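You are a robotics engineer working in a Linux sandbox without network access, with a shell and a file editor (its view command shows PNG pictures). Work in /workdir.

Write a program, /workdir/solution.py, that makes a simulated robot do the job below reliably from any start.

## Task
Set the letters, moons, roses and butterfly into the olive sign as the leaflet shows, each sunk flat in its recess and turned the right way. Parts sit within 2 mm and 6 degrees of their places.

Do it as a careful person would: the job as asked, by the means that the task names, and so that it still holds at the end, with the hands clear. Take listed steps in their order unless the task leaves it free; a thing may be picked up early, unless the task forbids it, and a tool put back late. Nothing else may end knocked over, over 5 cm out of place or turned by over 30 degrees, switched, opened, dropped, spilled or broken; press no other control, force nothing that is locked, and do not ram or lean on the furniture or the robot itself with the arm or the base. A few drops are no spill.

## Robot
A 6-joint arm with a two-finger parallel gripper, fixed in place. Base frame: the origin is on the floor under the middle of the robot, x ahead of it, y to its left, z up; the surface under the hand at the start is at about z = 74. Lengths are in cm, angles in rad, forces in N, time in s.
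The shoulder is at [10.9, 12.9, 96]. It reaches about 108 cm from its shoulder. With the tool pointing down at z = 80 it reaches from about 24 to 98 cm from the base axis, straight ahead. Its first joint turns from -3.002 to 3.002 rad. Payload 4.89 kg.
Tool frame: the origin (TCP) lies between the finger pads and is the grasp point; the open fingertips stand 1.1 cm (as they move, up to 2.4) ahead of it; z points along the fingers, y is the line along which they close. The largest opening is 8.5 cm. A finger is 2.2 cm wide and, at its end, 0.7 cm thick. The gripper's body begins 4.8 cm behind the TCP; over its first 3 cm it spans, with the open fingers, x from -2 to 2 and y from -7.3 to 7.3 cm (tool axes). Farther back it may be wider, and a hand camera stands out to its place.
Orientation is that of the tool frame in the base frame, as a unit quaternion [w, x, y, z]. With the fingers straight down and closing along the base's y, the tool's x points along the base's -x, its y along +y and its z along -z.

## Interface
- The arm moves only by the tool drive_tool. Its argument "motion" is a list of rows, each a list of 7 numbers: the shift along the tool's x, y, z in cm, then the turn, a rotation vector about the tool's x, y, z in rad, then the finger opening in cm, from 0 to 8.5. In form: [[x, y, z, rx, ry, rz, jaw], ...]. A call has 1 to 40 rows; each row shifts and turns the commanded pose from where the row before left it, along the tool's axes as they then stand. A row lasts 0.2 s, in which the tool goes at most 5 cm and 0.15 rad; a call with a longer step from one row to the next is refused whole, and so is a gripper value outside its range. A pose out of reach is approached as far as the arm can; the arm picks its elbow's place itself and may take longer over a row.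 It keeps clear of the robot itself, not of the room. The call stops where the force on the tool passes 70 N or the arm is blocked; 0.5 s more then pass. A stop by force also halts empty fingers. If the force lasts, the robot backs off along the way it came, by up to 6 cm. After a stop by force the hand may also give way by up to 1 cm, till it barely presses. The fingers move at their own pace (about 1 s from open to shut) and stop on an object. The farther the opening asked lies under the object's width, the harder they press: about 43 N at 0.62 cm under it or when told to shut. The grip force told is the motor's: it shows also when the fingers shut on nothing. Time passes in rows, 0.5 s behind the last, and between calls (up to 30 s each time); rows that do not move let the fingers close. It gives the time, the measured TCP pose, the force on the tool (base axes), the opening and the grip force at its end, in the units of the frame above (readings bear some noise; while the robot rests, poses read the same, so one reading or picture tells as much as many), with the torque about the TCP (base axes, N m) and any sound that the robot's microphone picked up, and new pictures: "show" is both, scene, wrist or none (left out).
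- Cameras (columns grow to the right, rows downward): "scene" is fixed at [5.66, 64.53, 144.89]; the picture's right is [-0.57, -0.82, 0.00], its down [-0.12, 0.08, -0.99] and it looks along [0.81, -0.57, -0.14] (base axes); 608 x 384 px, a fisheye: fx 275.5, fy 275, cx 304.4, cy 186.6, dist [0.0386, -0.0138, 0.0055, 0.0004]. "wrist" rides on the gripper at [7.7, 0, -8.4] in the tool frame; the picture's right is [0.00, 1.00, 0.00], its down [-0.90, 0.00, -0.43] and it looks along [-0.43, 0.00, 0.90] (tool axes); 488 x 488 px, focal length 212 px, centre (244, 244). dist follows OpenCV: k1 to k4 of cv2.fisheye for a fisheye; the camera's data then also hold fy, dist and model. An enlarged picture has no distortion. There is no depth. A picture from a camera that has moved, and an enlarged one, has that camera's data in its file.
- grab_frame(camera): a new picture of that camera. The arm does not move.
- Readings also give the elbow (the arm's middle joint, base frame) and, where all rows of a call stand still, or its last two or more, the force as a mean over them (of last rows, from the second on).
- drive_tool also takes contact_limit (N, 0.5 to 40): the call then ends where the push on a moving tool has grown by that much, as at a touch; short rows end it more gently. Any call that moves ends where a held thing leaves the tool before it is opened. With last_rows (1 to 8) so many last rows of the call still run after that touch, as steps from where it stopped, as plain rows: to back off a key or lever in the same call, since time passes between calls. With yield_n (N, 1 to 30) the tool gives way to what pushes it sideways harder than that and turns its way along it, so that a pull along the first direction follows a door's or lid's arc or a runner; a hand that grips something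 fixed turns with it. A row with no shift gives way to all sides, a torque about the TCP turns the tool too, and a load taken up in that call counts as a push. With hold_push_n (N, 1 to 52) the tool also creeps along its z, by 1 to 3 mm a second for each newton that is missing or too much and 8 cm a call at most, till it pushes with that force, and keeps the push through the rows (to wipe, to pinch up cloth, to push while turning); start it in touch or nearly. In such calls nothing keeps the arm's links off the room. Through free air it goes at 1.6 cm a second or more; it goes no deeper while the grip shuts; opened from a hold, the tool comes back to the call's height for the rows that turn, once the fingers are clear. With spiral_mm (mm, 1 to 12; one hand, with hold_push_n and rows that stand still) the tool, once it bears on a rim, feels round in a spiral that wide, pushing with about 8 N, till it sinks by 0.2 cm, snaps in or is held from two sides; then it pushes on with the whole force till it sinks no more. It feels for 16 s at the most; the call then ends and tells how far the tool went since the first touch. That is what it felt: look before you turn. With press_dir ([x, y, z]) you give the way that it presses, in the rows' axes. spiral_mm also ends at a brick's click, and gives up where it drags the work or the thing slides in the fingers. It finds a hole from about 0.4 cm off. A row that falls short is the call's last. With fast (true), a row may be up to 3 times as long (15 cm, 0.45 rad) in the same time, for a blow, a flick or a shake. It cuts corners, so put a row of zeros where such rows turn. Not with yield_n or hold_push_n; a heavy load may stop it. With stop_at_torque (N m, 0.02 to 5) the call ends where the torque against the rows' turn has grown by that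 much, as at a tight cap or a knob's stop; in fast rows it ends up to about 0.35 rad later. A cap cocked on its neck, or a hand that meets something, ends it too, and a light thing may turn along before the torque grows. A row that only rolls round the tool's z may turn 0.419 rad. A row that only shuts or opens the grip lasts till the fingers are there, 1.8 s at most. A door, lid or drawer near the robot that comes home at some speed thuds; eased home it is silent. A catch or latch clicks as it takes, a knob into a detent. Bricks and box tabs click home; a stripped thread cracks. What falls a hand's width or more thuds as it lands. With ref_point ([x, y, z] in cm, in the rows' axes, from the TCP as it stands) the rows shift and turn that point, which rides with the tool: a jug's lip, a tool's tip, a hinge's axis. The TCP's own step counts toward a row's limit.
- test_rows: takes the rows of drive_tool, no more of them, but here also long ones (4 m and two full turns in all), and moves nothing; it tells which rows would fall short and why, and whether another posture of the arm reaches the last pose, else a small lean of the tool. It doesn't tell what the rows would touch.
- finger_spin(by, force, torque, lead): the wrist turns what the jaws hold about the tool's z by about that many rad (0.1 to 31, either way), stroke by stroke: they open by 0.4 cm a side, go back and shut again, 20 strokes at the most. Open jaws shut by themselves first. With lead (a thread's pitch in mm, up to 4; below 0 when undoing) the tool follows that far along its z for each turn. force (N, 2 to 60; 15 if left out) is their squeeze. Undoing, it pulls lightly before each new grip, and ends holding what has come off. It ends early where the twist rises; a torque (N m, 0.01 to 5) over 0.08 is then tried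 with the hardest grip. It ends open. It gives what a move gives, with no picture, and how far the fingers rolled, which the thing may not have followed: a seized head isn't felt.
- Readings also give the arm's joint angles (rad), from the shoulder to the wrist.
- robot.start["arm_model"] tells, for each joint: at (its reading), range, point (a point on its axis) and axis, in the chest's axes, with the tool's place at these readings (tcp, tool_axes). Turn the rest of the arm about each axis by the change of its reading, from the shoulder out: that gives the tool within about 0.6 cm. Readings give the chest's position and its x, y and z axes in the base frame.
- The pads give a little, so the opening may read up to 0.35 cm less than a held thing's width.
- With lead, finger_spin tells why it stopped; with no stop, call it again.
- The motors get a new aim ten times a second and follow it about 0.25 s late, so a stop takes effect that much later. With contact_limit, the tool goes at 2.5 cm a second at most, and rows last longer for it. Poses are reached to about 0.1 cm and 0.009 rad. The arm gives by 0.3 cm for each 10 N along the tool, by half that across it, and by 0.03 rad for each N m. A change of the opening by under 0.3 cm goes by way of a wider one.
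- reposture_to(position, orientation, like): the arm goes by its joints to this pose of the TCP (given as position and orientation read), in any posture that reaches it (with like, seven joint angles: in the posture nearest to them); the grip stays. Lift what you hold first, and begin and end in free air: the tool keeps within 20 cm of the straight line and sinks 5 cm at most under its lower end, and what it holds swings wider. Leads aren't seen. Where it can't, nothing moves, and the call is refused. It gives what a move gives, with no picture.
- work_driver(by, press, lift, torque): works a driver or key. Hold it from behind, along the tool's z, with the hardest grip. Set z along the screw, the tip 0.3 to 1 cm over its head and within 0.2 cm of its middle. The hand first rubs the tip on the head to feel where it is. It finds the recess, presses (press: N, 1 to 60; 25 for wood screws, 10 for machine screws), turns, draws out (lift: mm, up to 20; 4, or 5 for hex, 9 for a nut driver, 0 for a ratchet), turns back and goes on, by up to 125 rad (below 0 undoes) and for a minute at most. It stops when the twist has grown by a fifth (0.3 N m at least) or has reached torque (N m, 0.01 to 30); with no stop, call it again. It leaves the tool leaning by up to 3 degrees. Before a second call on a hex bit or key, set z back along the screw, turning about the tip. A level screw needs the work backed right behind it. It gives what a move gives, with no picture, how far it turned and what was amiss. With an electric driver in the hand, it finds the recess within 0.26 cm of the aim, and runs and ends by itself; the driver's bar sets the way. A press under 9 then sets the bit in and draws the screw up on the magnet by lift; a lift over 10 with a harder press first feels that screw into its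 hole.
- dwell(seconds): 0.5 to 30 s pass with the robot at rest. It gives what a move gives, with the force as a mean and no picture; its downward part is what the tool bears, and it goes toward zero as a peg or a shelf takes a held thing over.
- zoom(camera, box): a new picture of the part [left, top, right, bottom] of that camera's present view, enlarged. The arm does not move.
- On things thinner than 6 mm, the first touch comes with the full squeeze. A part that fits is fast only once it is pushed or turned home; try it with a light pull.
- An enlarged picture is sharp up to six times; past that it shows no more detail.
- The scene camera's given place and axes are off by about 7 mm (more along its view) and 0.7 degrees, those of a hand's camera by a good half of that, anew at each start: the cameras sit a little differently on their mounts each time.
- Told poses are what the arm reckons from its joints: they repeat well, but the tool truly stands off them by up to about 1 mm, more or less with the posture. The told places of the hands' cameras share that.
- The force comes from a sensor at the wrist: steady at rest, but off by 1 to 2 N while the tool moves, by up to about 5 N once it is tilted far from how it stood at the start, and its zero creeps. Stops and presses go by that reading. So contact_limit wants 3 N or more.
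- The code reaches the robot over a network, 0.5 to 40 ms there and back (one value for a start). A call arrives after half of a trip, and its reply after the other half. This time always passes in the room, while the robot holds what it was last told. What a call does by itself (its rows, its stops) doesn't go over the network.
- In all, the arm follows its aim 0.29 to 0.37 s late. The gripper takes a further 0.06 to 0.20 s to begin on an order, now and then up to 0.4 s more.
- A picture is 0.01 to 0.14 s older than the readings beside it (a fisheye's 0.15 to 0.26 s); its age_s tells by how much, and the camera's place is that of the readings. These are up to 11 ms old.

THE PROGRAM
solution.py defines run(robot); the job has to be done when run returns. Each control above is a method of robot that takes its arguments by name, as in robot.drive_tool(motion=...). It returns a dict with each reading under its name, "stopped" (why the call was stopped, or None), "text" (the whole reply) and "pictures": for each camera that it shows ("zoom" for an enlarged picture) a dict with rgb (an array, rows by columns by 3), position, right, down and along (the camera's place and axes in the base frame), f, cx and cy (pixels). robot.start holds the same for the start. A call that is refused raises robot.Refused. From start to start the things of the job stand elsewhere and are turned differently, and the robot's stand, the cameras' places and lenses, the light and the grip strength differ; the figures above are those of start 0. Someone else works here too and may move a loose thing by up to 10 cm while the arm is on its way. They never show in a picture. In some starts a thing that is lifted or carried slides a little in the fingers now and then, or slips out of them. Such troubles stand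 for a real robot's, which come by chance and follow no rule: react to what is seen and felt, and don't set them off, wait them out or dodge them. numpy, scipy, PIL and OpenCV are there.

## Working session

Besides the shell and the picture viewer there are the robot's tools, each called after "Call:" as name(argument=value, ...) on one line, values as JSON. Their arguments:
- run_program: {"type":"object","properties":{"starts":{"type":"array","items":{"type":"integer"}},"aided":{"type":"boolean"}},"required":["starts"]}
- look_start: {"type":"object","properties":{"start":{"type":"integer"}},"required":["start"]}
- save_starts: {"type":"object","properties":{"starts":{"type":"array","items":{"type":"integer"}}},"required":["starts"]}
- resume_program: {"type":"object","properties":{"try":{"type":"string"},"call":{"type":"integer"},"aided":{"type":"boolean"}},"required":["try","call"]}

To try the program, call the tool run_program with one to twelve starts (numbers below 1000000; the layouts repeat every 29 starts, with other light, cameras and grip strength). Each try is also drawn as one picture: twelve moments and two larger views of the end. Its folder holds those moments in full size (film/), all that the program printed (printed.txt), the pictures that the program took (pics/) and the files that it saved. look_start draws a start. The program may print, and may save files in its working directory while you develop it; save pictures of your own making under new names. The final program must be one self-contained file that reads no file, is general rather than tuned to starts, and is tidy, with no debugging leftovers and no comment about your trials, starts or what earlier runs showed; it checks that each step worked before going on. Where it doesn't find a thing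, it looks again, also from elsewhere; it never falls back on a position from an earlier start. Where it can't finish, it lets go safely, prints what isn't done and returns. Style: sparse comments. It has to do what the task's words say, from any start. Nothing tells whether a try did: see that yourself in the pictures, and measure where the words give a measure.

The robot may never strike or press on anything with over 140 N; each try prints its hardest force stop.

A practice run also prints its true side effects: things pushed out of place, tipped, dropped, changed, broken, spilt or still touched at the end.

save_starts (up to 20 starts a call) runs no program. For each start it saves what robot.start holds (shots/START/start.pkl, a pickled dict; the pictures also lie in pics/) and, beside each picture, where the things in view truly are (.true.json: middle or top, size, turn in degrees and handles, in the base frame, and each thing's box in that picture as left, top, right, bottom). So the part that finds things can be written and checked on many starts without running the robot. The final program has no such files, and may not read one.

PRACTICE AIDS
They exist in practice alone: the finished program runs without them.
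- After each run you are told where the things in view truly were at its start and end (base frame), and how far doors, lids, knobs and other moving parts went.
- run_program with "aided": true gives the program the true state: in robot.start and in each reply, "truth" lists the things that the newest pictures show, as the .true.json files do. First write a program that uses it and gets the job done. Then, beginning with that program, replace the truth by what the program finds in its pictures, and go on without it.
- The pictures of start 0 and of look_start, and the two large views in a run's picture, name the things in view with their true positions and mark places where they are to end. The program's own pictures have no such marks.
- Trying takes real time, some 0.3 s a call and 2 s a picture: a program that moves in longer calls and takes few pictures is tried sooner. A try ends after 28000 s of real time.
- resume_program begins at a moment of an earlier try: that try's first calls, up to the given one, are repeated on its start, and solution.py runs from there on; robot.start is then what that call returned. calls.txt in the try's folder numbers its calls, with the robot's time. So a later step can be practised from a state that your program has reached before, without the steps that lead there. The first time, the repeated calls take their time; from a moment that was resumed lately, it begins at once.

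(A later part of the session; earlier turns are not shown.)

```bash
cd /workdir/dev/src; cat m_job.py; cat ../dbg.py ../build.sh ../sub.py ../lv.py
```

```text
# ---------------------------------------------------------------- keeping track of the parts

MIDDLE = np.array([0, 2.5, 0])


class Stock:
    """Where the parts are: loose, or placed in the sign."""

    def __init__(self, arm, eye):
        self.arm, self.eye = arm, eye
        self.sign = np.eye(4)
        self.loose, self.placed = [], {}
        self.doubts, self.ghosts, self.failed = [], [], []
        self.ground = np.array([(x, y, ground_level(np.array([x, y, 0.0])) + 1)
                                for x, y in grid(range(-62, 63, 2), range(-38, 39, 2))])
        outside = np.maximum(distance(prism(rectangle(-40, 36, -26, 32), -9, 9), self.ground), 0)
        self.likely = np.exp(-outside / 5) * (nearest(FURNITURE, self.ground) > 0.8)
        self.unseen = self.likely.copy()

    def part_in(self, index):
        return Part(PLACES[index][0], self.sign @ self.placed[index], 9, plain=False)

    @property
    def seated(self):
        return [self.part_in(index).solid for index in self.placed]

    def obstacles(self, but=None):
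        return [part.solid for part in self.loose if part is not but] + self.seated

    def wanted(self):
        return Counter(kind for index, (kind, _) in enumerate(PLACES) if index not in self.placed)

    def at_hand(self):
        return Counter(part.kind for part in self.loose)

    def failures(self, part):
        return sum(np.linalg.norm(T[:3, 3] - part.at) < 3.5 for T in self.failed)

    def forget(self, part):
        self.loose = [p for p in self.loose if p is not part]

    def enter(self, part):
        self.loose = [p for p in self.loose if np.linalg.norm(p.at - part.at) > 2] + [part]

    def doubt(self, point, look=True):
        close = np.linalg.norm((self.ground - point)[:, :2], axis=1) < 13
        self.unseen[close & (self.likely > 0)] = 3
        if look:
            self.doubts.append(self.ground[np.linalg.norm(self.ground - point, axis=1).argmin()])

    def track(self, views, blockers=()):
        lying = [p.solid for p in self.loose if distance(GROUND[2], p.at) < 3]
        self.sign = track_sign(views, self.sign, self.placed, [*lying, *blockers])

    def adopt(self, part):
        """Counts the part as placed if it sits in a recess of its own."""
        for index, (kind, place) in enumerate(PLACES):
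            if index not in self.placed and sits(index, part, self.sign):
                self.placed[index] = most_alike(kind, inv(self.sign) @ part.pose, place)
                self.forget(part)
                return True
        return False

    def unplace(self, index):
        part = self.part_in(index)
        del self.placed[index]
        self.enter(part)
        return part

    def scan(self, target, extent, direction=UP):
        view = self.eye.look(target, direction, 15 + 1.3 * extent, 5 + extent, self.obstacles())
        if view is None:
            return
        if any(view.shows(self.part_in(index)) for index in self.placed):
            self.track([view])
        for index, part in [(index, self.part_in(index)) for index in self.placed]:
            if view.shows(part) and agreement([view], part.shape, part.pose)[1] < 0.55:
                log(f"scan doubts {index}", view)
                self.unplace(index)
        for part in parts_in(view, self.seated):
            if part.kind != part.family or all(np.linalg.norm(part.at - at) > 1.5 for at in self.ghosts):
                self.loose = merged(self.loose, part)
        rings = view.project(self.ground[:, None] + at_height(circle(2.2, 6), 0))
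        shown = view.inside(rings).all(1) & (view.scale(self.ground) > 7) & (unit(view.eye - self.ground)[:, 2] > 0.6)
        self.unseen[shown] *= ~in_sight(view, self.ground[shown], FURNITURE)

    def search(self, least, direction=UP, cells=13):
        """Looks at the likeliest stretch of the table not yet seen; False if none is worth it."""
        unseen = self.unseen.reshape(63, 39)
        gain = cv2.boxFilter(unseen, -1, (cells, cells), normalize=False, borderType=cv2.BORDER_CONSTANT)
        gain += 0.01 * cv2.GaussianBlur(unseen, (0, 0), 3)
        if gain.max() < least:
            return False
        target, before = self.ground[gain.argmax()], self.unseen.sum()
        away = np.abs(self.ground - target).max(1)
        box = away < cells
        self.scan(target, away[box & (self.unseen >= 0.02 * self.unseen[box].max())].max(), direction)
        if before - self.unseen.sum() < 0.25 * gain.max():
            self.unseen[box] *= 0.3
        return True

    def review(self):
        """Looks again where there was trouble, and closely at whatever lies on the sign."""
        while self.doubts:
            self.scan(self.doubts.pop(), 8)
        for part in [p for p in self.loose if not p.views and distance(GROUND[2][:-2], p.at) < 0]:
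            if part in self.loose:
                self.study(part)

    def study(self, part):
        """Looks at a part from near by, and from a second side unless it plainly lies flat."""
        self.forget(part)
        others = self.obstacles() + [part.solid]
        views = [self.eye.look(part.at, radius=4.5, others=others)]
        seeds = [(family, seed) for _, family, seed in colour_spots(views[0], self.seated)
                 if np.linalg.norm((seed - part.at)[:2]) < 2.6] if views[0] else []
        found = max(filter(None, (examine(views, seed, family, self.seated) for family, seed in seeds)),
                    key=lambda p: p.score, default=None)
        for turn in range(3):
            if found is None or (found.sided and (turn or is_plain(found))):
                break
            side = unit((found.pose[:3, 2] + 0.1 * unit(self.arm.base - found.at)) * (1, 1, 0))
            if not found.sided:
                front, back = nearest(FURNITURE, found.at + np.outer((3, -3), side))
                side *= (-1) ** (turn + (back > front))
            view = self.eye.look(found.at, unit(side + 1.1 * UP), radius=4.5, others=others)
            if view:
                views.append(view)
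                found = examine(views, found.at, found.family, self.seated) or found
        note(f"study {part.kind} {part.at.round(1)} -> " + (f"{found.kind} {found.at.round(2)} tilt {tilt(found.pose) / DEG:.0f} fit {found.fit:.2f} n {len(views)}" if found else "none"))
        if found is None:
            if part.kind != part.family and all(np.linalg.norm(part.at - at) > 1.5 for at in self.ghosts):
                self.doubt(part.at, look=False)
            self.ghosts.append(part.at)
            return
        found.views = views
        self.enter(found)
        if distance(GROUND[2][:-2], found.at) < 0:
            self.track(views)
            self.adopt(found)

    def confirm(self, part, view):
        """The part as a picture from just above the grasp shows it."""
        seen = examine([view], part.at, part.family, self.seated)
        if part.views and not is_plain(part):
            T = align_resting(part.views + [view], part.shape, part.pose, (0.2, 0.1))
            score, fit = agreement([view], part.shape, T)
            if fit > 0.5 and (seen is None or fit > seen.fit - 0.25):
                seen = Part(part.kind, T, score, fit, part.sided)
                seen.views = part.views
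        self.forget(part)
        if seen is None:
            self.doubt(part.at)
            raise Trouble("the part is gone")
        if seen.kind == part.kind:
            seen.pose = most_alike(seen.kind, seen.pose, part.pose)
        self.enter(seen)
        if seen.kind != part.kind or not is_known(seen):
            raise Trouble("the part lies otherwise than thought")
        return seen

    def find(self, index):
        """A loose part for that recess, or one that may be it and has to be turned over."""
        kind = PLACES[index][0]
        family, slants, way = SHAPES[kind].family, [(0, -0.4, 1), (0.4, 0.2, 1)], (UP, 13)
        for _ in range(150):
            if index in self.placed:
                break
            kin = sorted((p for p in self.loose if p.family == family), key=lambda p: self.failures(p) - 0.1 * p.score)
            matches = [p for p in kin if p.kind == kind]
            unread = [p for p in kin if p.kind == family and not p.views]
            hidden = [p for p in kin if p.kind == family and p.views and p.fit > 0.6 and self.failures(p) < 3]
            spare = [p for p in kin if not p.views and (self.at_hand() - self.wanted())[p.kind]]
            if matches and is_known(matches[0]):
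                return matches[0]
            if matches or (unread and unread[0].score > 4):
                self.study((matches or unread)[0])
            elif self.search(3, *way):
                continue
            elif spare or unread:
                self.study((spare or unread)[0])
            elif hidden:
                return hidden[0]
            elif not self.search(0.2, *way):
                if not slants:
                    break
                way, self.unseen, self.ghosts = (unit(np.array(slants.pop(0))), 9), self.likely.copy(), []
        return None

    def inspect(self, index, views):
        """Counts the part in a recess as placed if the pictures bear that out, else looks into it."""
        kind, place = PLACES[index]
        shape, T, stereo = SHAPES[kind], self.sign @ place, len(views) > 1
        self.placed.pop(index, None)
        for reach in (0.3, 0.2, 0.1, 0.1):
            T = align(views, shape, T, reach, (0.3, 0.3, *((0.3, 0.1, 0.1) if stereo else (0.001,) * 3), 0.2))
        fit = agreement(views, shape, T)[1]
        read, facing, _ = read_face(views, shape.family, T)
        step = inv(self.sign @ place) @ T
        log(f"chk {index} {kind} {read} fit {fit:.2f} off {step[:3, 3].round(2)} tilt {tilt(T) / DEG:.1f} turn {rotvec(step[:3, :3])[2] / DEG:.1f} n {len(views)}", views[0], Part(kind, T))
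        same = read == kind and np.trace(inv(T) @ most_alike(kind, facing, T)) > 3.5
        if not (fit > 0.55 and same and self.adopt(Part(kind, T))):
            self.study(Part(kind, T, plain=False))

    def verify(self):
        """Checks every placed part from two sides."""
        sides = []
        for y in (-0.4, 0.4):
            if self.eye.look(MIDDLE, unit(np.array([0, y, 1])), 26, 13, self.obstacles()):
                sides.append([self.eye.zoom(MIDDLE + at, 8.5) for at in grid((-5.5, 5.5), (-4, 4), [0])])
        self.track(sum(sides, []))
        for index in sorted(self.placed):
            part = self.part_in(index)
            views = [view for side in sides for view in [v for v in side if v.shows(part)][:1]]
            if views:
                self.inspect(index, views)
            else:
                self.study(self.unplace(index))


# ---------------------------------------------------------------- the job

class Job:
    def __init__(self, robot):
        self.robot, self.arm = robot, Arm(robot)
        self.eye = Eye(robot, self.arm)
        self.stock = Stock(self.arm, self.eye)
        self.held, self.width = None, 0.0

    def is_holding(self):
        return self.held is not None and self.arm.reading["finger_gap"] > self.width - 0.5

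    def follow(self, path, **options):
        stopped = self.arm.follow(path, **options)
        if self.held and not self.is_holding():
            raise Trouble("the part slipped out")
        if stopped and "contact_limit" not in options:
            raise Trouble("stopped on the way")
        return stopped

    def move(self, goal, step, **options):
        return self.follow(self.arm.path([goal], step), **options)

    def travel(self, goal, gap=None, but=None, in_hand=None):
        load = None if in_hand is None else apply(in_hand, self.held.shape.skin[::3])
        stops = self.arm.route(goal, gap or self.arm.reading["finger_gap"], self.stock.obstacles(but), load)
        if stops is None:
            raise Trouble("no clear way")
        self.follow(self.arm.path(stops), gap=gap)

    def let_go(self, gap):
        """Opens the fingers and draws them back."""
        arm = self.arm
        arm.grip(gap)
        self.held = None
        arm.move(backed(inv(arm.bench) @ arm.aim, HOVER), step=1.5)

    def pick(self, part, index, grasp):
        """Grips the part and lifts it; returns the grasp used and the part's pose in the hand."""
        arm, stock = self.arm, self.stock
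        stock.failed.append(part.pose @ grasp.in_part)
        for _ in range(3):
            self.travel(backed(part.pose @ grasp.in_part, HOVER), grasp.opening, part)
            before, part = part, stock.confirm(part, self.eye.zoom(part.at, 4.5))
            tool, others = part.pose @ grasp.in_part, stock.obstacles(part)
            same = np.linalg.norm(rotvec((inv(before.pose) @ part.pose)[:3, :3])) < 8 * DEG
            if same and leeway(arm, tool[None], grasp.width, grasp.opening, others)[0] > -0.05:
                break
            grasp = plan_grasp(arm, part, index, others, stock.failed[:-1])
            if grasp is None:
                raise Trouble("no room for the fingers")
        else:
            raise Trouble("the part keeps changing")
        note(f"pick {index} {part.kind} at {part.at.round(1)} tilt {tilt(part.pose) / DEG:.0f} yaw {np.arctan2(part.pose[1, 0], part.pose[0, 0]) / DEG:.1f} direct {grasp.direct} lean {180 - tilt(tool) / DEG:.0f}")
        stock.forget(part)
        if self.move(tool, 0.5, contact_limit=6) and np.linalg.norm((arm.tool - tool)[:3, 3]) > 0.2:
            raise Trouble("the fingers met something")
        gap = arm.grip(grasp.width - 0.75)
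        if not grasp.width - 0.4 < gap < max(grasp.width + 0.2, grasp.opening - 0.8 - grasp.direct):
            stock.ghosts.append(part.at)
            raise Trouble(f"the fingers shut to {gap:.1f} cm")
        self.held, self.width = part, grasp.width
        in_hand = pose((inv(arm.tool) @ part.pose)[:3, 3] * (1, 0, 1), grasp.in_part[:3, :3].T)
        rise = shifted(tool, 2.5 * UP)
        if min(arm.room(rise, grasp.width, stock.obstacles())[1:]) < 0.2 or arm.posture(rise)[0] < 0.3:
            rise = backed(tool, 3.5)
        self.move(rise, 1.0, rest=0)
        stock.failed.pop()
        return grasp, in_hand

    def lay_down(self, goal, in_hand, opening):
        part, tool = self.held, goal @ inv(in_hand)
        self.travel(shifted(tool, 2.5 * UP), in_hand=in_hand)
        self.move(shifted(tool, -0.5 * UP), 0.3, rest=0, contact_limit=4)
        self.let_go(opening)
        self.stock.study(Part(part.kind, goal, plain=False))

    def insert(self, index, in_hand):
        arm, stock, part, width = self.arm, self.stock, self.held, self.width
        goal, trusted = goal_for(index, inv(in_hand)), 0.04
        self.travel(shifted(stock.sign @ goal @ inv(in_hand), 2.9 * UP), in_hand=in_hand)
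        for _ in range(4):
            view = self.eye.zoom(goal[:3, 3] + UP, 5)
            before, (in_hand, fit) = in_hand, pose_in_hand(view, part.shape, in_hand, trusted)
            carried = Part(part.kind, view.tool @ in_hand)
            log(f"ins {index} {part.kind} fit {fit:.2f} moved {(in_hand - before)[:3, 3].round(2)} {(rotvec(in_hand[:3, :3] @ before[:3, :3].T) / DEG).round(1)}", view, carried)
            if fit < 0.45:
                raise Trouble("the part sits badly in the fingers")
            view.hide(apply(carried.pose, 1.05 * part.shape.skin))
            stock.track([view])
            tool = stock.sign @ goal @ inv(in_hand)
            # Where the part has slid deeper into the fingers, they reach the sign first.
            short = max(0, -apply(tool, finger_points(width))[:, 2].min())
            if short > 0.15 or leeway(arm, shifted(tool, 0.3 * UP)[None], width, width + RELEASE, stock.seated)[0] < -0.2:
                raise Trouble("the part sits badly in the fingers")
            height = self.seat(shifted(tool, short * UP), part.shape)
            if height < 0.13:
                self.let_go(width + RELEASE)
                return self.check(index)
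            if height > 0.9:
                raise Trouble("something lies in the way")
            if height > 0.3:
                in_hand, trusted = shifted(in_hand, (height + FLOOR) * -UP @ tool[:3, :3]), 0.02
            self.move(shifted(stock.sign @ goal @ inv(in_hand), 2.9 * UP), 1.0)
        raise Trouble("the part does not go in")

    def seat(self, tool, shape):
        """Lowers the held part into its recess; returns how far above the floor it stays."""
        arm = self.arm
        if self.move(shifted(tool, 0.75 * UP), 0.5, rest=3, contact_limit=6):
            return (arm.tool - tool)[2, 3]
        e0 = (arm.tool - tool)[:2, 3]
        aim = shifted(tool, np.clip(tool - arm.tool, -0.1, 0.1)[:3, 3] * (0.7, 0.7, 0))
        self.move(shifted(aim, -0.6 * UP), 0.12, rest=0, contact_limit=6)
        text = f"  sign {self.stock.sign[:2, 3].round(2)} {rotvec(self.stock.sign[:3, :3])[2] / DEG:.1f} e0 {e0.round(2)} land {(arm.tool - tool)[:3, 3].round(2)}"
        for radius, rows, enough in ((0, 3, 0.05), (0.13, 10, 0.12), (0.26, 14, 0.12)):
            if enough < (arm.tool - tool)[2, 3] < 0.6:
                phase = np.linspace(0, np.pi, rows + 1)[1:]
                sway = radius * np.abs(np.sin(phase))[:, None] ** 0.3 * np.c_[np.cos(2.5 * phase), np.sin(2.5 * phase)]
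                twist = np.outer(np.sin(3 * phase), UP) * (0 if shape.round else 1.2 * DEG)
                self.follow(nudged(aim, np.c_[sway, np.full(rows, -0.12), twist]))
                text += f" w{radius} {(arm.tool - tool)[2, 3]:.2f}"
        note(text)
        return (arm.tool - tool)[2, 3]

    def check(self, index):
        """A moon's turn is judged from straight above, where its raised face looks true."""
        kind, place = PLACES[index]
        above = kind in ("crescent", "half") and self.eye.look(place[:3, 3], UP, 17, 5.5, self.stock.obstacles())
        view = above or self.eye.zoom(place[:3, 3], 5.5)
        self.stock.track([view], [Part(kind, self.stock.sign @ place).solid])
        self.stock.inspect(index, [view])

    def recover(self):
        """After trouble: puts down what is held, gets the fingers clear and doubts what lies below."""
        arm, stock = self.arm, self.stock
        if self.is_holding():
            stock.doubt(arm.tool[:3, 3])
            tool = pose(free_spots(arm, self.held, stock.obstacles())[0] + 3.2 * UP, arm.tool[:3, :3])
            try:
                self.move(backed(arm.tool, 2), 1.0, rest=0)
                self.travel(shifted(tool, 3 * UP))
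                self.move(shifted(tool, -1.5 * UP), 0.3, rest=0, contact_limit=4)
            except Trouble:
                pass
        tips = apply(arm.tool, 2.4 * UP[None])[0]
        if self.held or tips[2] < ground_level(tips) + 2.5:
            stock.doubt(tips)
            self.let_go(max(arm.gap, arm.reading["finger_gap"] + 0.8))

    def advance(self, part, index):
        """Takes the part to its recess, or first moves it or what is in its way."""
        stock = self.stock
        in_way = [p for p in stock.loose if p is not part and distance(RECESSES[index], p.at) < 2.8]
        around = sorted(stock.loose, key=lambda p: np.linalg.norm(p.at - part.at))
        for other in in_way + [p for p in around if np.linalg.norm(p.at - part.at) < 7]:
            if not is_known(other):
                return stock.study(other)
            recess = index if other is part else None
            grasp = plan_grasp(self.arm, other, recess, stock.obstacles(other), stock.failed)
            if grasp:
                grasp, in_hand = self.pick(other, recess, grasp)
                return self.insert(index, in_hand) if grasp.direct else self.lay_down(grasp.goal, in_hand, grasp.opening)
        hemming = [i for i in stock.placed if distance(RECESSES[i], part.at) < 3]
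        note(f"TROUBLE {index} no room at {part.at.round(1)} tilt {tilt(part.pose) / DEG:.0f}")
        if hemming and len(part.views) > 1:
            stock.unplace(hemming[0]).views = part.views
        else:
            stock.study(part)

    def fill(self, index):
        for _ in range(10):
            self.stock.review()
            part = self.stock.find(index)
            if part is None:
                return
            try:
                self.advance(part, index)
            except (Trouble, self.robot.Refused) as trouble:
                note(f"TROUBLE {index} {part.kind}: {trouble} ({str(self.arm.reading['stopped'])[:70]})")
                self.recover()

    def run(self):
        stock = self.stock
        if not (self.eye.find_sign() or self.eye.find_sign()):
            print("Not done: the sign was not found.")
            return
        while stock.wanted() - stock.at_hand() and stock.search(12):
            pass
        note(f"survey missing {dict(stock.wanted() - stock.at_hand())} extra {dict(stock.at_hand() - stock.wanted())}")
        for _ in range(3):
            for index in range(len(PLACES)):
                self.fill(index)
            stock.verify()
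            if not stock.wanted():
                break
        log("end", self.eye.look(MIDDLE, UP, 30, 14, stock.obstacles()))
        print("Not done: " + ", ".join(stock.wanted().elements()) if stock.wanted() else "All parts are set in.")


def run(robot):
    Job(robot).run()


import pickle, time, traceback
_LOG = dict(views=[], notes=[]); _T0 = time.time()
def note(text):
    _LOG['notes'].append(f"[{_JOB.arm.reading['t']:.0f}s v{len(_LOG['views'])}] {text}")
    if 'TROUBLE' in text: print(_LOG['notes'][-1][:170])
def log(text, view, *parts):
    note(text)
    if view is not None and hasattr(view, 'k'): _LOG['views'][view.k]['parts'] += [(p.kind, p.pose, p.fit) for p in parts]; _LOG['views'][view.k]['tag'] += ' ' + text
_zoom = Eye.zoom
def _z(self, target, radius):
    import inspect
    v = _zoom(self, target, radius); v.k = len(_LOG['views'])
    who = [f.function for f in inspect.stack(0)[1:4] if f.function != 'look'][0]
    _LOG['views'].append(dict(pose=v.pose, told=v.told, f=v.f, centre=v.centre, png=cv2.imencode('.png', v.rgb)[1], tool=v.tool, white=v.white, clear=np.packbits(v.clear > 0), target=target, tag=who, parts=[], gap=self.arm.reading['finger_gap'], placed=dict(_JOB.stock.placed), sign=_JOB.stock.sign))
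    return v
Eye.zoom = _z
_examine = examine
def examine(views, *a, **k):
    p = _examine(views, *a, **k)
    if p:
        for v in views: _LOG['views'][v.k]['parts'].append((p.kind, p.pose, p.fit))
    return p
def run(robot):
    global _JOB
    _JOB = Job(robot)
    try:
        _JOB.run()
    except Exception:
        print(traceback.format_exc()[-900:])
    _LOG.update(bench=_JOB.arm.bench, corr=_JOB.eye.correction, start={k: v for k, v in robot.start.items() if k != 'pictures'})
    pickle.dump(_LOG, open('log.pkl', 'wb')); open('notes.txt', 'w').write('\n'.join(_LOG['notes']) + '\n')
    print(f"sim {_JOB.arm.reading['t']:.0f}s real {time.time() - _T0:.0f}s cpu {time.process_time():.0f}s views {len(_LOG['views'])}")
#!/bin/bash
cd /workdir; cat dev/src/[a-z]_*.py "$@" > solution.py
def sub(f,*pairs):
    f=f if '/' in f else __import__('glob').glob(f'/workdir/dev/src/{f}_*.py')[0]
    s=open(f).read()
    for a,b in pairs:
        assert a in s,(f,a); s=s.replace(a,b)
    open(f,'w').write(s)
def between(f,a,b,new):
    f=f if '/' in f else __import__('glob').glob(f'/workdir/dev/src/{f}_*.py')[0]
    s=open(f).read(); i=s.index(a); j=s.index(b,i) if b else len(s)
    open(f,'w').write(s[:i]+new+s[j:])
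from ds import *
def runlog(name):
    L=pickle.load(open(glob.glob(f'/workdir/runs/{name}*/log.pkl')[0],'rb'))
    return L
def getview(L,k):
    d=L['views'][k]; v=unpack(d); v.white=d['white']; v.told=d['told']; v.clear=np.float32(np.unpackbits(d['clear'])[:488*488].reshape(488,488)); v.d=d
    return v
def show(L,ks,out='/workdir/dev/m1.png',cols=4,scale=1,raw=False,last=False):
    ims=[]
    for k in ks:
        v=getview(L,k); ps=[Part(a,T,0,f) for a,T,f in v.d['parts']]
        im=draw(v,[] if raw else ps[-1:] if last else ps); cv2.putText(im,f"{k} {v.d['tag'][:44]}",(4,16),0,.55,(255,255,255),3); cv2.putText(im,f"{k} {v.d['tag'][:44]}",(4,16),0,.55,(0,0,0),1)
        if not raw: cv2.drawContours(im,cv2.findContours(np.uint8(v.clear<.5),0,1)[0],-1,(0,255,255),1)
        ims.append(im)
    mont(ims,out,cols,scale)
if __name__=='__main__':
    L=runlog(sys.argv[1]); ks=[]
    for a in sys.argv[2:]:
        if a[0].isdigit(): ks+=list(range(int(a.split('-')[0]),int(a.split('-')[-1])+1))
    ks=[k for k in ks if k<len(L['views'])]
    cols=4 if len(ks)<=12 else 6 if len(ks)<=24 else 8
    show(L,ks,cols=cols,scale={4:.85,6:.62,8:.48}[cols],raw='raw' in sys.argv,last='last' in sys.argv)
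```

```bash
cd /workdir; ls runs; cat runs/012_start15*/notes.txt | cut -c1-190 | head -230
```

```text
002_start1
004_start0
005_start0
006_start0
007_start0
008_start0
009_start19
009_start24
010_start1
010_start11
010_start14
010_start15
010_start18
010_start22
010_start28
010_start8
011_start0
012_start0
012_start1
012_start15
012_start24
[90s v14] survey missing {'rose': 1, 'E': 1, 'R': 1, 'I': 1, 'O': 1} extra {'tile': 19}
[95s v15] study tile [-2.3  4.3  1.9] -> none
[96s v16] study tile [-0.4  9.6  1.3] -> none
[98s v17] study tile [ 4.4 -0.1  1.3] -> none
[100s v18] study tile [-0.4 -0.3  1.5] -> none
[101s v19] study tile [1.  4.5 1.4] -> none
[103s v20] study tile [-5.9  4.4  1.9] -> none
[105s v21] study tile [-6.1 -4.   2. ] -> none
[106s v22] study tile [-9.8 -4.   2. ] -> none
[108s v23] study tile [-9.8  5.3  1.6] -> none
[112s v24] pick 0 butterfly at [24.4 22.8 -1.9] tilt 0 yaw -73.2 direct True lean 14
[124s v25] ins 0 butterfly fit 0.83 moved [-0.02  0.05  0.04] [ 0.  -0.  -0.1]
[129s v25]   sign [-0.   -0.01] -0.0 e0 [0.04 0.01] land [-0.04  0.   -0.1 ]
[132s v26] chk 0 butterfly butterfly fit 0.88 off [ 0.04 -0.02 -0.  ] tilt 0.0 turn 0.1 n 1
[135s v27] study rose [29.5  2.5 -0.5] -> rose [29.52  2.59 -0.74] tilt 0 fit 0.81 n 1
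[137s v28] pick 1 rose at [29.5  2.6 -0.7] tilt 0 yaw -42.5 direct True lean 0
[148s v29] ins 1 rose fit 0.94 moved [-0.05  0.05  0.03] [-0.  -2.7 -0. ]
[152s v29]   sign [-0.   -0.03] -0.1 e0 [-0.01 -0.07] land [-0.07  0.02 -0.03]
[155s v30] chk 1 rose rose fit 0.68 off [ 0.03 -0.04  0.  ] tilt 0.0 turn 7.0 n 1
[174s v34] pick 2 rose at [ 21.7 -29.   -1.8] tilt 0 yaw -3.3 direct True lean 0
[185s v35] ins 2 rose fit 0.90 moved [0.03 0.04 0.  ] [-0.  -0.5  0. ]
[191s v35]   sign [0.01 0.01] -0.0 e0 [-0.    0.04] land [-0.04  0.01  0.36] w0 0.02
[195s v36] chk 2 rose rose fit 0.68 off [0.01 0.01 0.  ] tilt 0.0 turn 7.1 n 1
[197s v37] pick 3 F at [19.1  3.5 -0.7] tilt 0 yaw 114.8 direct True lean 0
[208s v38] ins 3 F fit 0.91 moved [-0.05  0.04  0.  ] [ 0.   0.1 -0.1]
[217s v38]   sign [0.03 0.04] 0.0 e0 [0.07 0.08] land [ 0.05 -0.    0.37] w0 0.28 w0.13 0.02
[220s v39] chk 3 F F fit 0.88 off [0.02 0.02 0.  ] tilt 0.0 turn 0.1 n 1
[223s v40] TROUBLE 4 A: the part lies otherwise than thought (None)
[225s v41] study A [27.  -7.1 -0.6] -> A [27.13 -7.12 -0.72] tilt 0 fit 0.86 n 1
[229s v42] pick 4 A at [27.1 -7.2 -0.7] tilt 0 yaw 105.3 direct True lean 0
[234s v42] TROUBLE 4 A: the fingers shut to 2.2 cm (None)
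[245s v44] pick 4 A at [29.7  1.2 -0.7] tilt 0 yaw 96.0 direct True lean 0
[259s v45] ins 4 A fit 0.83 moved [-0.09  0.04 -0.  ] [ 0.  -0.1  0. ]
[272s v45]   sign [0.02 0.01] -0.1 e0 [ 0.01 -0.04] land [-0.02  0.02  0.43] w0 0.40 w0.13 0.38 w0.26 0.38
[274s v46] ins 4 A fit 0.84 moved [0.01 0.   0.  ] [ 0.   0.1 -0. ]
[287s v46]   sign [-0.  0.] -0.1 e0 [0.02 0.01] land [0.05 0.01 0.44] w0 0.41 w0.13 0.41 w0.26 0.03
[290s v47] chk 4 A A fit 0.84 off [0.02 0.05 0.  ] tilt 0.0 turn 0.3 n 1
[295s v48] pick 5 E at [25.6 30.1 -1.9] tilt 0 yaw 16.6 direct False lean 9
[312s v49] study E [27.   0.  -0.7] -> E [27.02  0.09 -0.73] tilt 0 fit 0.92 n 1
[314s v50] pick 5 E at [27.1  0.1 -0.7] tilt 0 yaw 17.0 direct True lean 0
[324s v51] ins 5 E fit 0.77 moved [-0.2   0.05  0.  ] [ 0.  -0.5 -0.1]
[337s v51]   sign [0.02 0.04] -0.1 e0 [-0.   -0.04] land [ 0.03 -0.01  0.4 ] w0 0.39 w0.13 0.37 w0.26 0.02
[341s v52] chk 5 E E fit 0.86 off [0.05 0.04 0.  ] tilt 0.0 turn 0.0 n 1
[344s v53] study tile [  8.6 -28.5  -1.3] -> O [  8.62 -28.47  -1.84] tilt 0 fit 0.88 n 1
[364s v57] study tile [-12.4 -14.6  -0.8] -> tile [-12.13 -14.91  -1.19] tilt 90 fit 0.86 n 4
[373s v59] study tile [ 1.  16.8 -0.4] -> tile [ 1.31 16.98 -0.75] tilt 180 fit 0.52 n 2
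[397s v63] study tile [ -8.2 -20.4  -0.8] -> none
[400s v64] study tile [-45.3 -29.9  -0.7] -> none
[404s v65] study tile [-40.   26.7  -0.9] -> none
[407s v66] study tile [-36.2 -21.   -0.7] -> none
[412s v67] study tile [-28.4  26.6  -1.3] -> none
[417s v68] study tile [ 31.7 -10.8   0.5] -> none
[420s v69] study tile [ 19.  -34.1  -0.4] -> none
[424s v70] study tile [-42.   21.6  -0.7] -> none
[427s v71] study tile [-42.8 -16.9  -0.5] -> none
[428s v72] study tile [-38.7 -20.9  -0.6] -> none
[431s v73] study tile [-16.  -36.1  -0.4] -> none
[436s v74] pick 6 tile at [-12.1 -14.9  -1.3] tilt 90 yaw 67.5 direct False lean 30
[456s v76] study tile [-12.  -21.   -1.2] -> tile [-12.03 -21.32  -1.87] tilt 180 fit 0.76 n 2
[460s v77] pick 6 tile at [-12.  -21.3  -1.9] tilt 180 yaw -89.8 direct False lean 0
[479s v79] study tile [-12.  -21.   -1.8] -> tile [-11.97 -20.88  -1.88] tilt 180 fit 0.69 n 2
[483s v80] pick 6 tile at [-12.  -20.9  -1.9] tilt 180 yaw -89.2 direct False lean 0
[502s v82] study tile [-12.  -21.   -1.8] -> tile [-11.97 -20.83  -1.89] tilt 180 fit 0.66 n 2
[507s v83] pick 6 tile at [-12.  -20.8  -1.9] tilt 180 yaw -88.8 direct False lean 0
[525s v85] study tile [-12.  -21.   -1.8] -> tile [-11.98 -20.86  -1.88] tilt 180 fit 0.69 n 2
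[530s v86] pick 6 tile at [-12.  -20.9  -1.9] tilt 180 yaw -88.8 direct False lean 0
[548s v88] study tile [-12.  -21.   -1.8] -> tile [-11.89 -21.    -1.89] tilt 180 fit 0.69 n 2
[552s v89] pick 6 tile at [-11.9 -21.   -1.9] tilt 180 yaw -88.6 direct False lean 0
[571s v91] study tile [-12.  -21.   -1.8] -> tile [-11.94 -20.87  -1.86] tilt 180 fit 0.70 n 2
[576s v92] pick 6 tile at [-11.9 -20.9  -1.9] tilt 180 yaw -88.2 direct False lean 0
[594s v94] study tile [-12.  -21.   -1.8] -> tile [-11.92 -20.92  -1.88] tilt 180 fit 0.69 n 2
[599s v95] pick 6 tile at [-11.9 -20.9  -1.9] tilt 180 yaw -88.2 direct False lean 0
[618s v97] study tile [-12.  -21.   -1.8] -> tile [-11.88 -20.87  -1.88] tilt 180 fit 0.67 n 2
[622s v98] pick 6 tile at [-11.9 -20.9  -1.9] tilt 180 yaw -88.2 direct False lean 0
[641s v100] study tile [-12.  -21.   -1.8] -> tile [-11.87 -20.86  -1.9 ] tilt 180 fit 0.60 n 2
[674s v106] scan doubts 3
[674s v106] scan doubts 5
[703s v112] scan doubts 1
[703s v112] scan doubts 2
[744s v119] scan doubts 4
[801s v130] study tile [ 32.2 -11.4   0.1] -> tile [ 31.91 -11.05  -0.1 ] tilt 90 fit 0.51 n 4
[805s v131] study tile [31.1 15.8  0.6] -> none
[813s v132] study tile [-38.2  28.3  -0.8] -> none
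[817s v133] study tile [ 29.  -20.8  -0.6] -> none
[834s v137] study tile [-48.6 -31.1  -0.8] -> none
[855s v141] study tile [-27.6  28.   -1. ] -> none
[878s v145] study tile [ 62.8 -32.7  -1. ] -> none
[925s v154] study tile [-29.8  -9.   -0.7] -> I [-29.52  -8.89  -0.72] tilt 0 fit 0.91 n 1
[992s v166] study tile [-4.7 -4.9  1.7] -> tile [-5.26 -4.97  1.29] tilt 130 fit 0.55 n 3
[995s v167] study tile [-1.3 -5.1  1.6] -> none
[996s v168] study tile [ 5.8 -5.7  1.5] -> none
[998s v169] study tile [ 3.2 -5.7  1.9] -> none
[1001s v170] study tile [  2.1 -36.9  -0.5] -> none
[1003s v171] study tile [ -6.6 -35.9  -0.6] -> none
[1005s v172] study tile [ 15.7 -34.2  -0.4] -> none
[1008s v173] study tile [ 46.4 -26.8  -1. ] -> none
[1022s v176] study tile [-45.3 -31.2  -0.4] -> none
[1077s v185] study rose [-5.3  9.7  0.3] -> rose [-5.26  9.66  0.55] tilt 0 fit 0.74 n 2
[1082s v187] study rose [5.5 9.7 0.3] -> rose [5.52 9.68 0.25] tilt 0 fit 0.69 n 2
[1087s v189] study E [-1.8  5.1  0.6] -> E [-1.81  5.09  0.24] tilt 0 fit 0.82 n 2
[1091s v191] study A [-5.7  5.   0.6] -> A [-5.77  5.12  0.26] tilt 0 fit 0.82 n 2
[1096s v193] study F [-9.7  5.3  0.7] -> F [-9.68  5.14  0.25] tilt 0 fit 0.81 n 2
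[1108s v195] study I [-32.4  17.2  -0.7] -> I [-32.41  17.19  -0.75] tilt 0 fit 0.87 n 2
[1111s v196] pick 7 I at [-32.4  17.2  -0.7] tilt 0 yaw 91.2 direct False lean 20
[1129s v197] study I [-27.  -21.   -1.5] -> I [-26.92 -21.14  -1.85] tilt 0 fit 0.96 n 1
[1131s v198] pick 7 I at [-26.9 -21.2  -1.9] tilt 0 yaw -89.8 direct True lean 0
[1144s v199] ins 7 I fit 0.87 moved [-0.05  0.03  0.  ] [ 0.  -0.4 -0.1]
[1157s v199]   sign [0.09 0.06] -0.2 e0 [-0.04  0.04] land [-0.06  0.06  0.39] w0 0.37 w0.13 0.37 w0.26 0.00
[1161s v200] chk 7 I I fit 0.87 off [0.05 0.04 0.  ] tilt 0.0 turn 0.2 n 1
[1163s v201] pick 8 E at [-19.7   6.1  -0.7] tilt 0 yaw -0.7 direct True lean 0
[1173s v202] ins 8 E fit 0.80 moved [-0.18  0.05  0.01] [ 0.  -0.1 -0.1]
[1186s v202]   sign [0.09 0.05] -0.1 e0 [0.01 0.08] land [0.01 0.1  0.42] w0 0.39 w0.13 0.38 w0.26 0.01
[1190s v203] chk 8 E E fit 0.86 off [0.04 0.02 0.  ] tilt 0.0 turn 0.2 n 1
[1198s v205] study crescent [-32.8  10.4  -0.6] -> crescent [-32.8   10.41  -0.75] tilt 0 fit 0.87 n 2
[1202s v206] pick 9 crescent at [-32.8  10.4  -0.7] tilt 0 yaw -158.1 direct True lean 7
[1216s v207] ins 9 crescent fit 0.86 moved [-0.16  0.03  0.03] [-0.   0.  -0.2]
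[1229s v207]   sign [0.1  0.12] 0.0 e0 [-0.01  0.13] land [0.08 0.08 0.38] w0 0.35 w0.13 0.34 w0.26 0.04
[1234s v208] chk 9 crescent crescent fit 0.90 off [0.03 0.02 0.  ] tilt 0.0 turn 2.1 n 1
[1236s v209] pick 10 half at [-20.7  -5.4  -0.8] tilt 0 yaw -161.0 direct True lean 0
[1249s v210] ins 10 half fit 0.84 moved [-0.12  0.06  0.04] [ 0.1  0.4 -0.1]
[1256s v210]   sign [0.08 0.17] -0.3 e0 [-0.07 -0.03] land [-0.15 -0.05  0.17] w0 0.00
[1260s v211] chk 10 half half fit 0.88 off [0.02 0.01 0.  ] tilt 0.0 turn 0.0 n 1
[1263s v212] pick 11 full at [22.6  9.  -0.8] tilt 0 yaw -28.0 direct True lean 0
[1273s v213] ins 11 full fit 0.89 moved [-0.12  0.04  0.04] [-0.   0.1  0. ]
[1279s v213]   sign [0.11 0.16] -0.3 e0 [-0.04  0.01] land [-0.09  0.04 -0.1 ]
[1282s v214] chk 11 full full fit 0.84 off [ 0.04 -0.03 -0.  ] tilt 0.0 turn -2.6 n 1
[1285s v215] pick 12 half at [-17.7 -10.6  -0.8] tilt 0 yaw -108.3 direct True lean 0
[1297s v216] ins 12 half fit 0.88 moved [-0.01  0.04 -0.  ] [-0.   0.1 -0. ]
[1306s v216]   sign [0.09 0.17] -0.2 e0 [ 0.02 -0.04] land [-0.01  0.    0.32] w0 0.23 w0.13 -0.06
[1312s v217] chk 12 half half fit 0.92 off [ 0.01 -0.02  0.  ] tilt 0.0 turn 0.1 n 1
[1318s v219] study crescent [ 17.2 -13.9  -1. ] -> crescent [ 17.17 -13.95  -1.16] tilt 38 fit 0.87 n 2
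[1324s v220] pick 13 crescent at [ 17.2 -14.   -1.2] tilt 38 yaw 77.8 direct True lean 38
[1337s v221] ins 13 crescent fit 0.89 moved [-0.24  0.04 -0.  ] [ 0.   0.5 -0.1]
[1342s v221]   sign [0.07 0.17] -0.2 e0 [ 0.05 -0.06] land [ 0.08 -0.01 -0.05]
[1347s v222] chk 13 crescent crescent fit 0.91 off [ 0.   -0.02  0.  ] tilt 0.0 turn 0.4 n 1
[1349s v223] pick 14 T at [19.  -8.2 -0.7] tilt 0 yaw -15.2 direct True lean 0
[1359s v224] ins 14 T fit 0.87 moved [0.02 0.05 0.02] [0.  0.3 0.1]
[1365s v224]   sign [0.06 0.2 ] -0.2 e0 [-0.04  0.02] land [-0.05  0.05  0.3 ] w0 0.01
[1369s v225] chk 14 T T fit 0.88 off [0.04 0.04 0.  ] tilt 0.0 turn -0.2 n 1
[1374s v226] TROUBLE 15 O: the part lies otherwise than thought (None)
[1376s v227] study tile [-5.5 -4.6  1.6] -> none
[1378s v228] pick 15 O at [  8.6 -28.5  -1.9] tilt 0 yaw 62.9 direct True lean 0
[1394s v229] ins 15 O fit 0.88 moved [-0.13  0.04  0.03] [0.  0.6 0.1]
[1407s v229]   sign [0.09 0.18] -0.2 e0 [ 0.   -0.06] land [0.01 0.   0.41] w0 0.39 w0.13 0.41 w0.26 0.37
[1409s v230] ins 15 O fit 0.89 moved [0.02 0.   0.01] [-0.   0.4  0. ]
[1422s v230]   sign [0.07 0.19] -0.3 e0 [-0.01  0.  ] land [-0.05  0.05  0.43] w0 0.41 w0.13 0.41 w0.26 0.42
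[1424s v231] ins 15 O fit 0.89 moved [-0.02  0.    0.  ] [-0.   0.1 -0. ]
[1437s v231]   sign [0.09 0.2 ] -0.3 e0 [-0.07 -0.  ] land [-0.07  0.01  0.42] w0 0.39 w0.13 0.37 w0.26 0.37
[1439s v232] ins 15 O fit 0.88 moved [0.02 0.   0.01] [-0.   0.2 -0. ]
[1452s v232]   sign [0.07 0.18] -0.3 e0 [-0.06  0.09] land [-0.06  0.09  0.42] w0 0.40 w0.13 0.41 w0.26 0.02
[1456s v233] chk 15 O O fit 0.88 off [0.02 0.03 0.  ] tilt 0.0 turn 0.4 n 1
[1464s v235] study N [-9.8 18.2 -0.6] -> N [-9.8  18.23 -0.78] tilt 0 fit 0.85 n 2
[1468s v236] pick 16 N at [-9.8 18.2 -0.8] tilt 0 yaw 155.4 direct True lean 0
[1482s v237] ins 16 N fit 0.88 moved [-0.01  0.04 -0.  ] [ 0.   0.5 -0.1]
[1495s v237]   sign [0.06 0.2 ] -0.3 e0 [0.14 0.03] land [-0.01  0.1   0.38] w0 0.36 w0.13 0.35 w0.26 0.35
[1496s v238] ins 16 N fit 0.86 moved [0.03 0.   0.01] [ 0.   0.4 -0. ]
[1510s v238]   sign [0.06 0.2 ] -0.4 e0 [-0.07  0.06] land [-0.08  0.05  0.42] w0 0.40 w0.13 0.40 w0.26 0.42
[1512s v239] ins 16 N fit 0.88 moved [-0.02  0.   -0.  ] [0.  0.2 0. ]
[1525s v239]   sign [0.07 0.2 ] -0.4 e0 [-0.06  0.03] land [-0.05  0.03  0.44] w0 0.42 w0.13 0.40 w0.26 0.39
[1527s v240] ins 16 N fit 0.89 moved [ 0. -0.  0.] [0.  0.1 0. ]
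[1540s v240]   sign [0.06 0.21] -0.4 e0 [-0.07  0.09] land [-0.09  0.09  0.43] w0 0.41 w0.13 0.42 w0.26 0.40
[1542s v240] TROUBLE 16 N: the part does not go in (None)
[1557s v242] scan doubts 14
[1562s v244] study T [-9.7 -4.7  0.3] -> T [-9.79 -4.73  0.26] tilt 0 fit 0.85 n 2
[1565s v245] pick 16 N at [-21.   -2.7  -0.7] tilt 0 yaw 179.7 direct True lean 0
[1578s v246] ins 16 N fit 0.88 moved [-0.27  0.05 -0.  ] [0.  0.3 0.1]
[1584s v246]   sign [0.03 0.18] -0.3 e0 [-0.06  0.1 ] land [-0.06  0.01  0.21] w0 0.02
[1587s v247] chk 16 N N fit 0.85 off [0.04 0.02 0.  ] tilt 0.0 turn 0.1 n 1
[1590s v248] pick 17 I at [-29.5  -8.9  -0.7] tilt 0 yaw 163.6 direct True lean 0
[1603s v249] ins 17 I fit 0.90 moved [-0.13  0.03  0.  ] [ 0.   0.3 -0.1]
[1613s v249]   sign [0.03 0.21] -0.4 e0 [-0.01 -0.04] land [-0.02 -0.03  0.34] w0 0.30 w0.13 -0.01
[1616s v250] chk 17 I I fit 0.89 off [-0.03  0.04  0.  ] tilt 0.0 turn -0.1 n 1
[1619s v251] pick 18 C at [-26.    6.   -0.7] tilt 0 yaw -126.9 direct True lean 0
[1632s v252] ins 18 C fit 0.87 moved [-0.12  0.04  0.02] [0.  0.3 0.1]
[1638s v252]   sign [0.03 0.18] -0.3 e0 [ 0.04 -0.02] land [-0.05 -0.02  0.28] w0 0.01
[1641s v253] chk 18 C C fit 0.86 off [0.04 0.01 0.  ] tilt 0.0 turn -0.5 n 1
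[1644s v254] pick 19 S at [-26.8  16.2  -0.7] tilt 0 yaw 70.8 direct True lean 7
[1655s v255] ins 19 S fit 0.82 moved [-0.13  0.04  0.01] [ 0.   0.5 -0. ]
[1660s v255]   sign [0.02 0.13] -0.1 e0 [0.   0.03] land [-0.07 -0.02  0.03]
[1663s v256] chk 19 S S fit 0.84 off [ 0.02 -0.01  0.  ] tilt 0.0 turn 0.3 n 1
[1667s v266] chk 0 butterfly butterfly fit 0.80 off [ 0.02 -0.02 -0.05] tilt 0.4 turn 0.3 n 2
[1667s v266] chk 2 rose rose fit 0.73 off [ 0.01  0.06 -0.03] tilt 4.3 turn 18.1 n 2
[1667s v266] chk 3 F F fit 0.77 off [-0.09  0.05 -0.04] tilt 7.0 turn -0.4 n 2
[1672s v268] study F [-9.8  5.3  0.2] -> F [-9.71  5.29  0.24] tilt 0 fit 0.83 n 2
[1672s v268] chk 4 A A fit 0.82 off [-0.06  0.05 -0.01] tilt 4.7 turn 0.4 n 2
[1676s v270] study A [-5.9  5.3  0.2] -> A [-5.79  5.28  0.26] tilt 0 fit 0.80 n 2
[1676s v270] chk 5 E E fit 0.82 off [ 0.03  0.04 -0.05] tilt 0.9 turn -0.4 n 2
[1676s v270] chk 7 I I fit 0.88 off [0.04 0.03 0.02] tilt 4.8 turn 1.0 n 2
[1681s v272] study I [6.  5.2 0.3] -> I [5.96 5.19 0.29] tilt 0 fit 0.86 n 2
[1681s v272] chk 8 E E fit 0.79 off [ 0.04  0.06 -0.02] tilt 2.6 turn 0.6 n 2
[1681s v272] chk 9 crescent crescent fit 0.83 off [0.02 0.01 0.01] tilt 0.8 turn 2.4 n 2
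[1681s v272] chk 10 half half fit 0.85 off [0.02 0.01 0.02] tilt 0.8 turn 0.2 n 2
[1681s v272] chk 11 full full fit 0.92 off [ 0.03 -0.01 -0.  ] tilt 0.4 turn 1.3 n 2
[1681s v272] chk 12 half half fit 0.86 off [ 0.05 -0.03  0.01] tilt 1.4 turn 0.3 n 2
[1681s v272] chk 13 crescent crescent fit 0.83 off [ 0.05 -0.04  0.01] tilt 1.3 turn 1.9 n 2
[1681s v272] chk 14 T T fit 0.75 off [-0.08  0.01 -0.  ] tilt 4.6 turn -0.0 n 2
[1686s v274] study T [-9.8 -4.7  0.2] -> T [-9.79 -4.7   0.26] tilt 0 fit 0.81 n 2
[1686s v274] chk 15 O O fit 0.78 off [-0.05  0.01 -0.06] tilt 4.7 turn 1.5 n 2
[1691s v276] study O [-6.  -4.7  0.2] -> O [-5.89 -4.73  0.22] tilt 0 fit 0.82 n 2
[1691s v276] chk 16 N N fit 0.79 off [-0.01  0.01 -0.04] tilt 5.2 turn 0.5 n 2
[1696s v278] study N [-2.  -4.8  0.2] -> N [-1.92 -4.75  0.25] tilt 0 fit 0.83 n 2
[1696s v278] chk 17 I I fit 0.84 off [-0.01  0.01 -0.02] tilt 5.4 turn -0.8 n 2
[1701s v280] study I [ 1.9 -4.8  0.2] -> I [ 1.93 -4.8   0.26] tilt 0 fit 0.83 n 2
[1701s v280] chk 18 C C fit 0.79 off [ 0.05 -0.   -0.03] tilt 3.1 turn -0.7 n 2
[1701s v280] chk 19 S S fit 0.77 off [ 0.05 -0.02 -0.05] tilt 3.9 turn 0.4 n 2
[1704s v281] TROUBLE 1 rose: the part lies otherwise than thought (None)
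[1709s v283] study rose [-5.2  9.7  0.6] -> rose [-5.3   9.79  0.55] tilt 0 fit 0.77 n 2
[1712s v284] pick 1 rose at [-5.3  9.8  0.5] tilt 0 yaw 4.2 direct True lean 0
[1720s v285] ins 1 rose fit 0.95 moved [-0.02  0.05  0.3 ] [-0.  -2.5  0. ]
[1727s v285]   sign [0.04 0.22] -0.3 e0 [0.01 0.07] land [-0.04  0.08  0.33] w0 -0.01
[1730s v286] chk 1 rose rose fit 0.65 off [0.01 0.02 0.  ] tilt 0.0 turn 10.2 n 1
[1732s v287] scan doubts 0
[1732s v287] scan doubts 2
[1732s v287] scan doubts 5
[1732s v287] scan doubts 7
[1732s v287] scan doubts 1
[1743s v290] study tile [-14.5   3.7   0.6] -> none
[1757s v293] scan doubts 3
[1757s v293] scan doubts 4
[1757s v293] scan doubts 14
[1757s v293] scan doubts 17
[1762s v294] scan doubts 18
[1762s v294] scan doubts 19
[1824s v306] scan doubts 8
[1824s v306] scan doubts 15
[1824s v306] scan doubts 16
[1831s v308] study tile [9.8 5.  0.6] -> E [9.85 5.16 0.26] tilt 0 fit 0.86 n 2
[1834s v309] study tile [-0.  -8.8  0.4] -> none
[1886s v321] study tile [ 31.4 -11.2  -0.7] -> tile [ 31.83 -11.04  -0.1 ] tilt 90 fit 0.51 n 4
[1892s v322] study tile [-35.9 -17.8  -0.5] -> none
```

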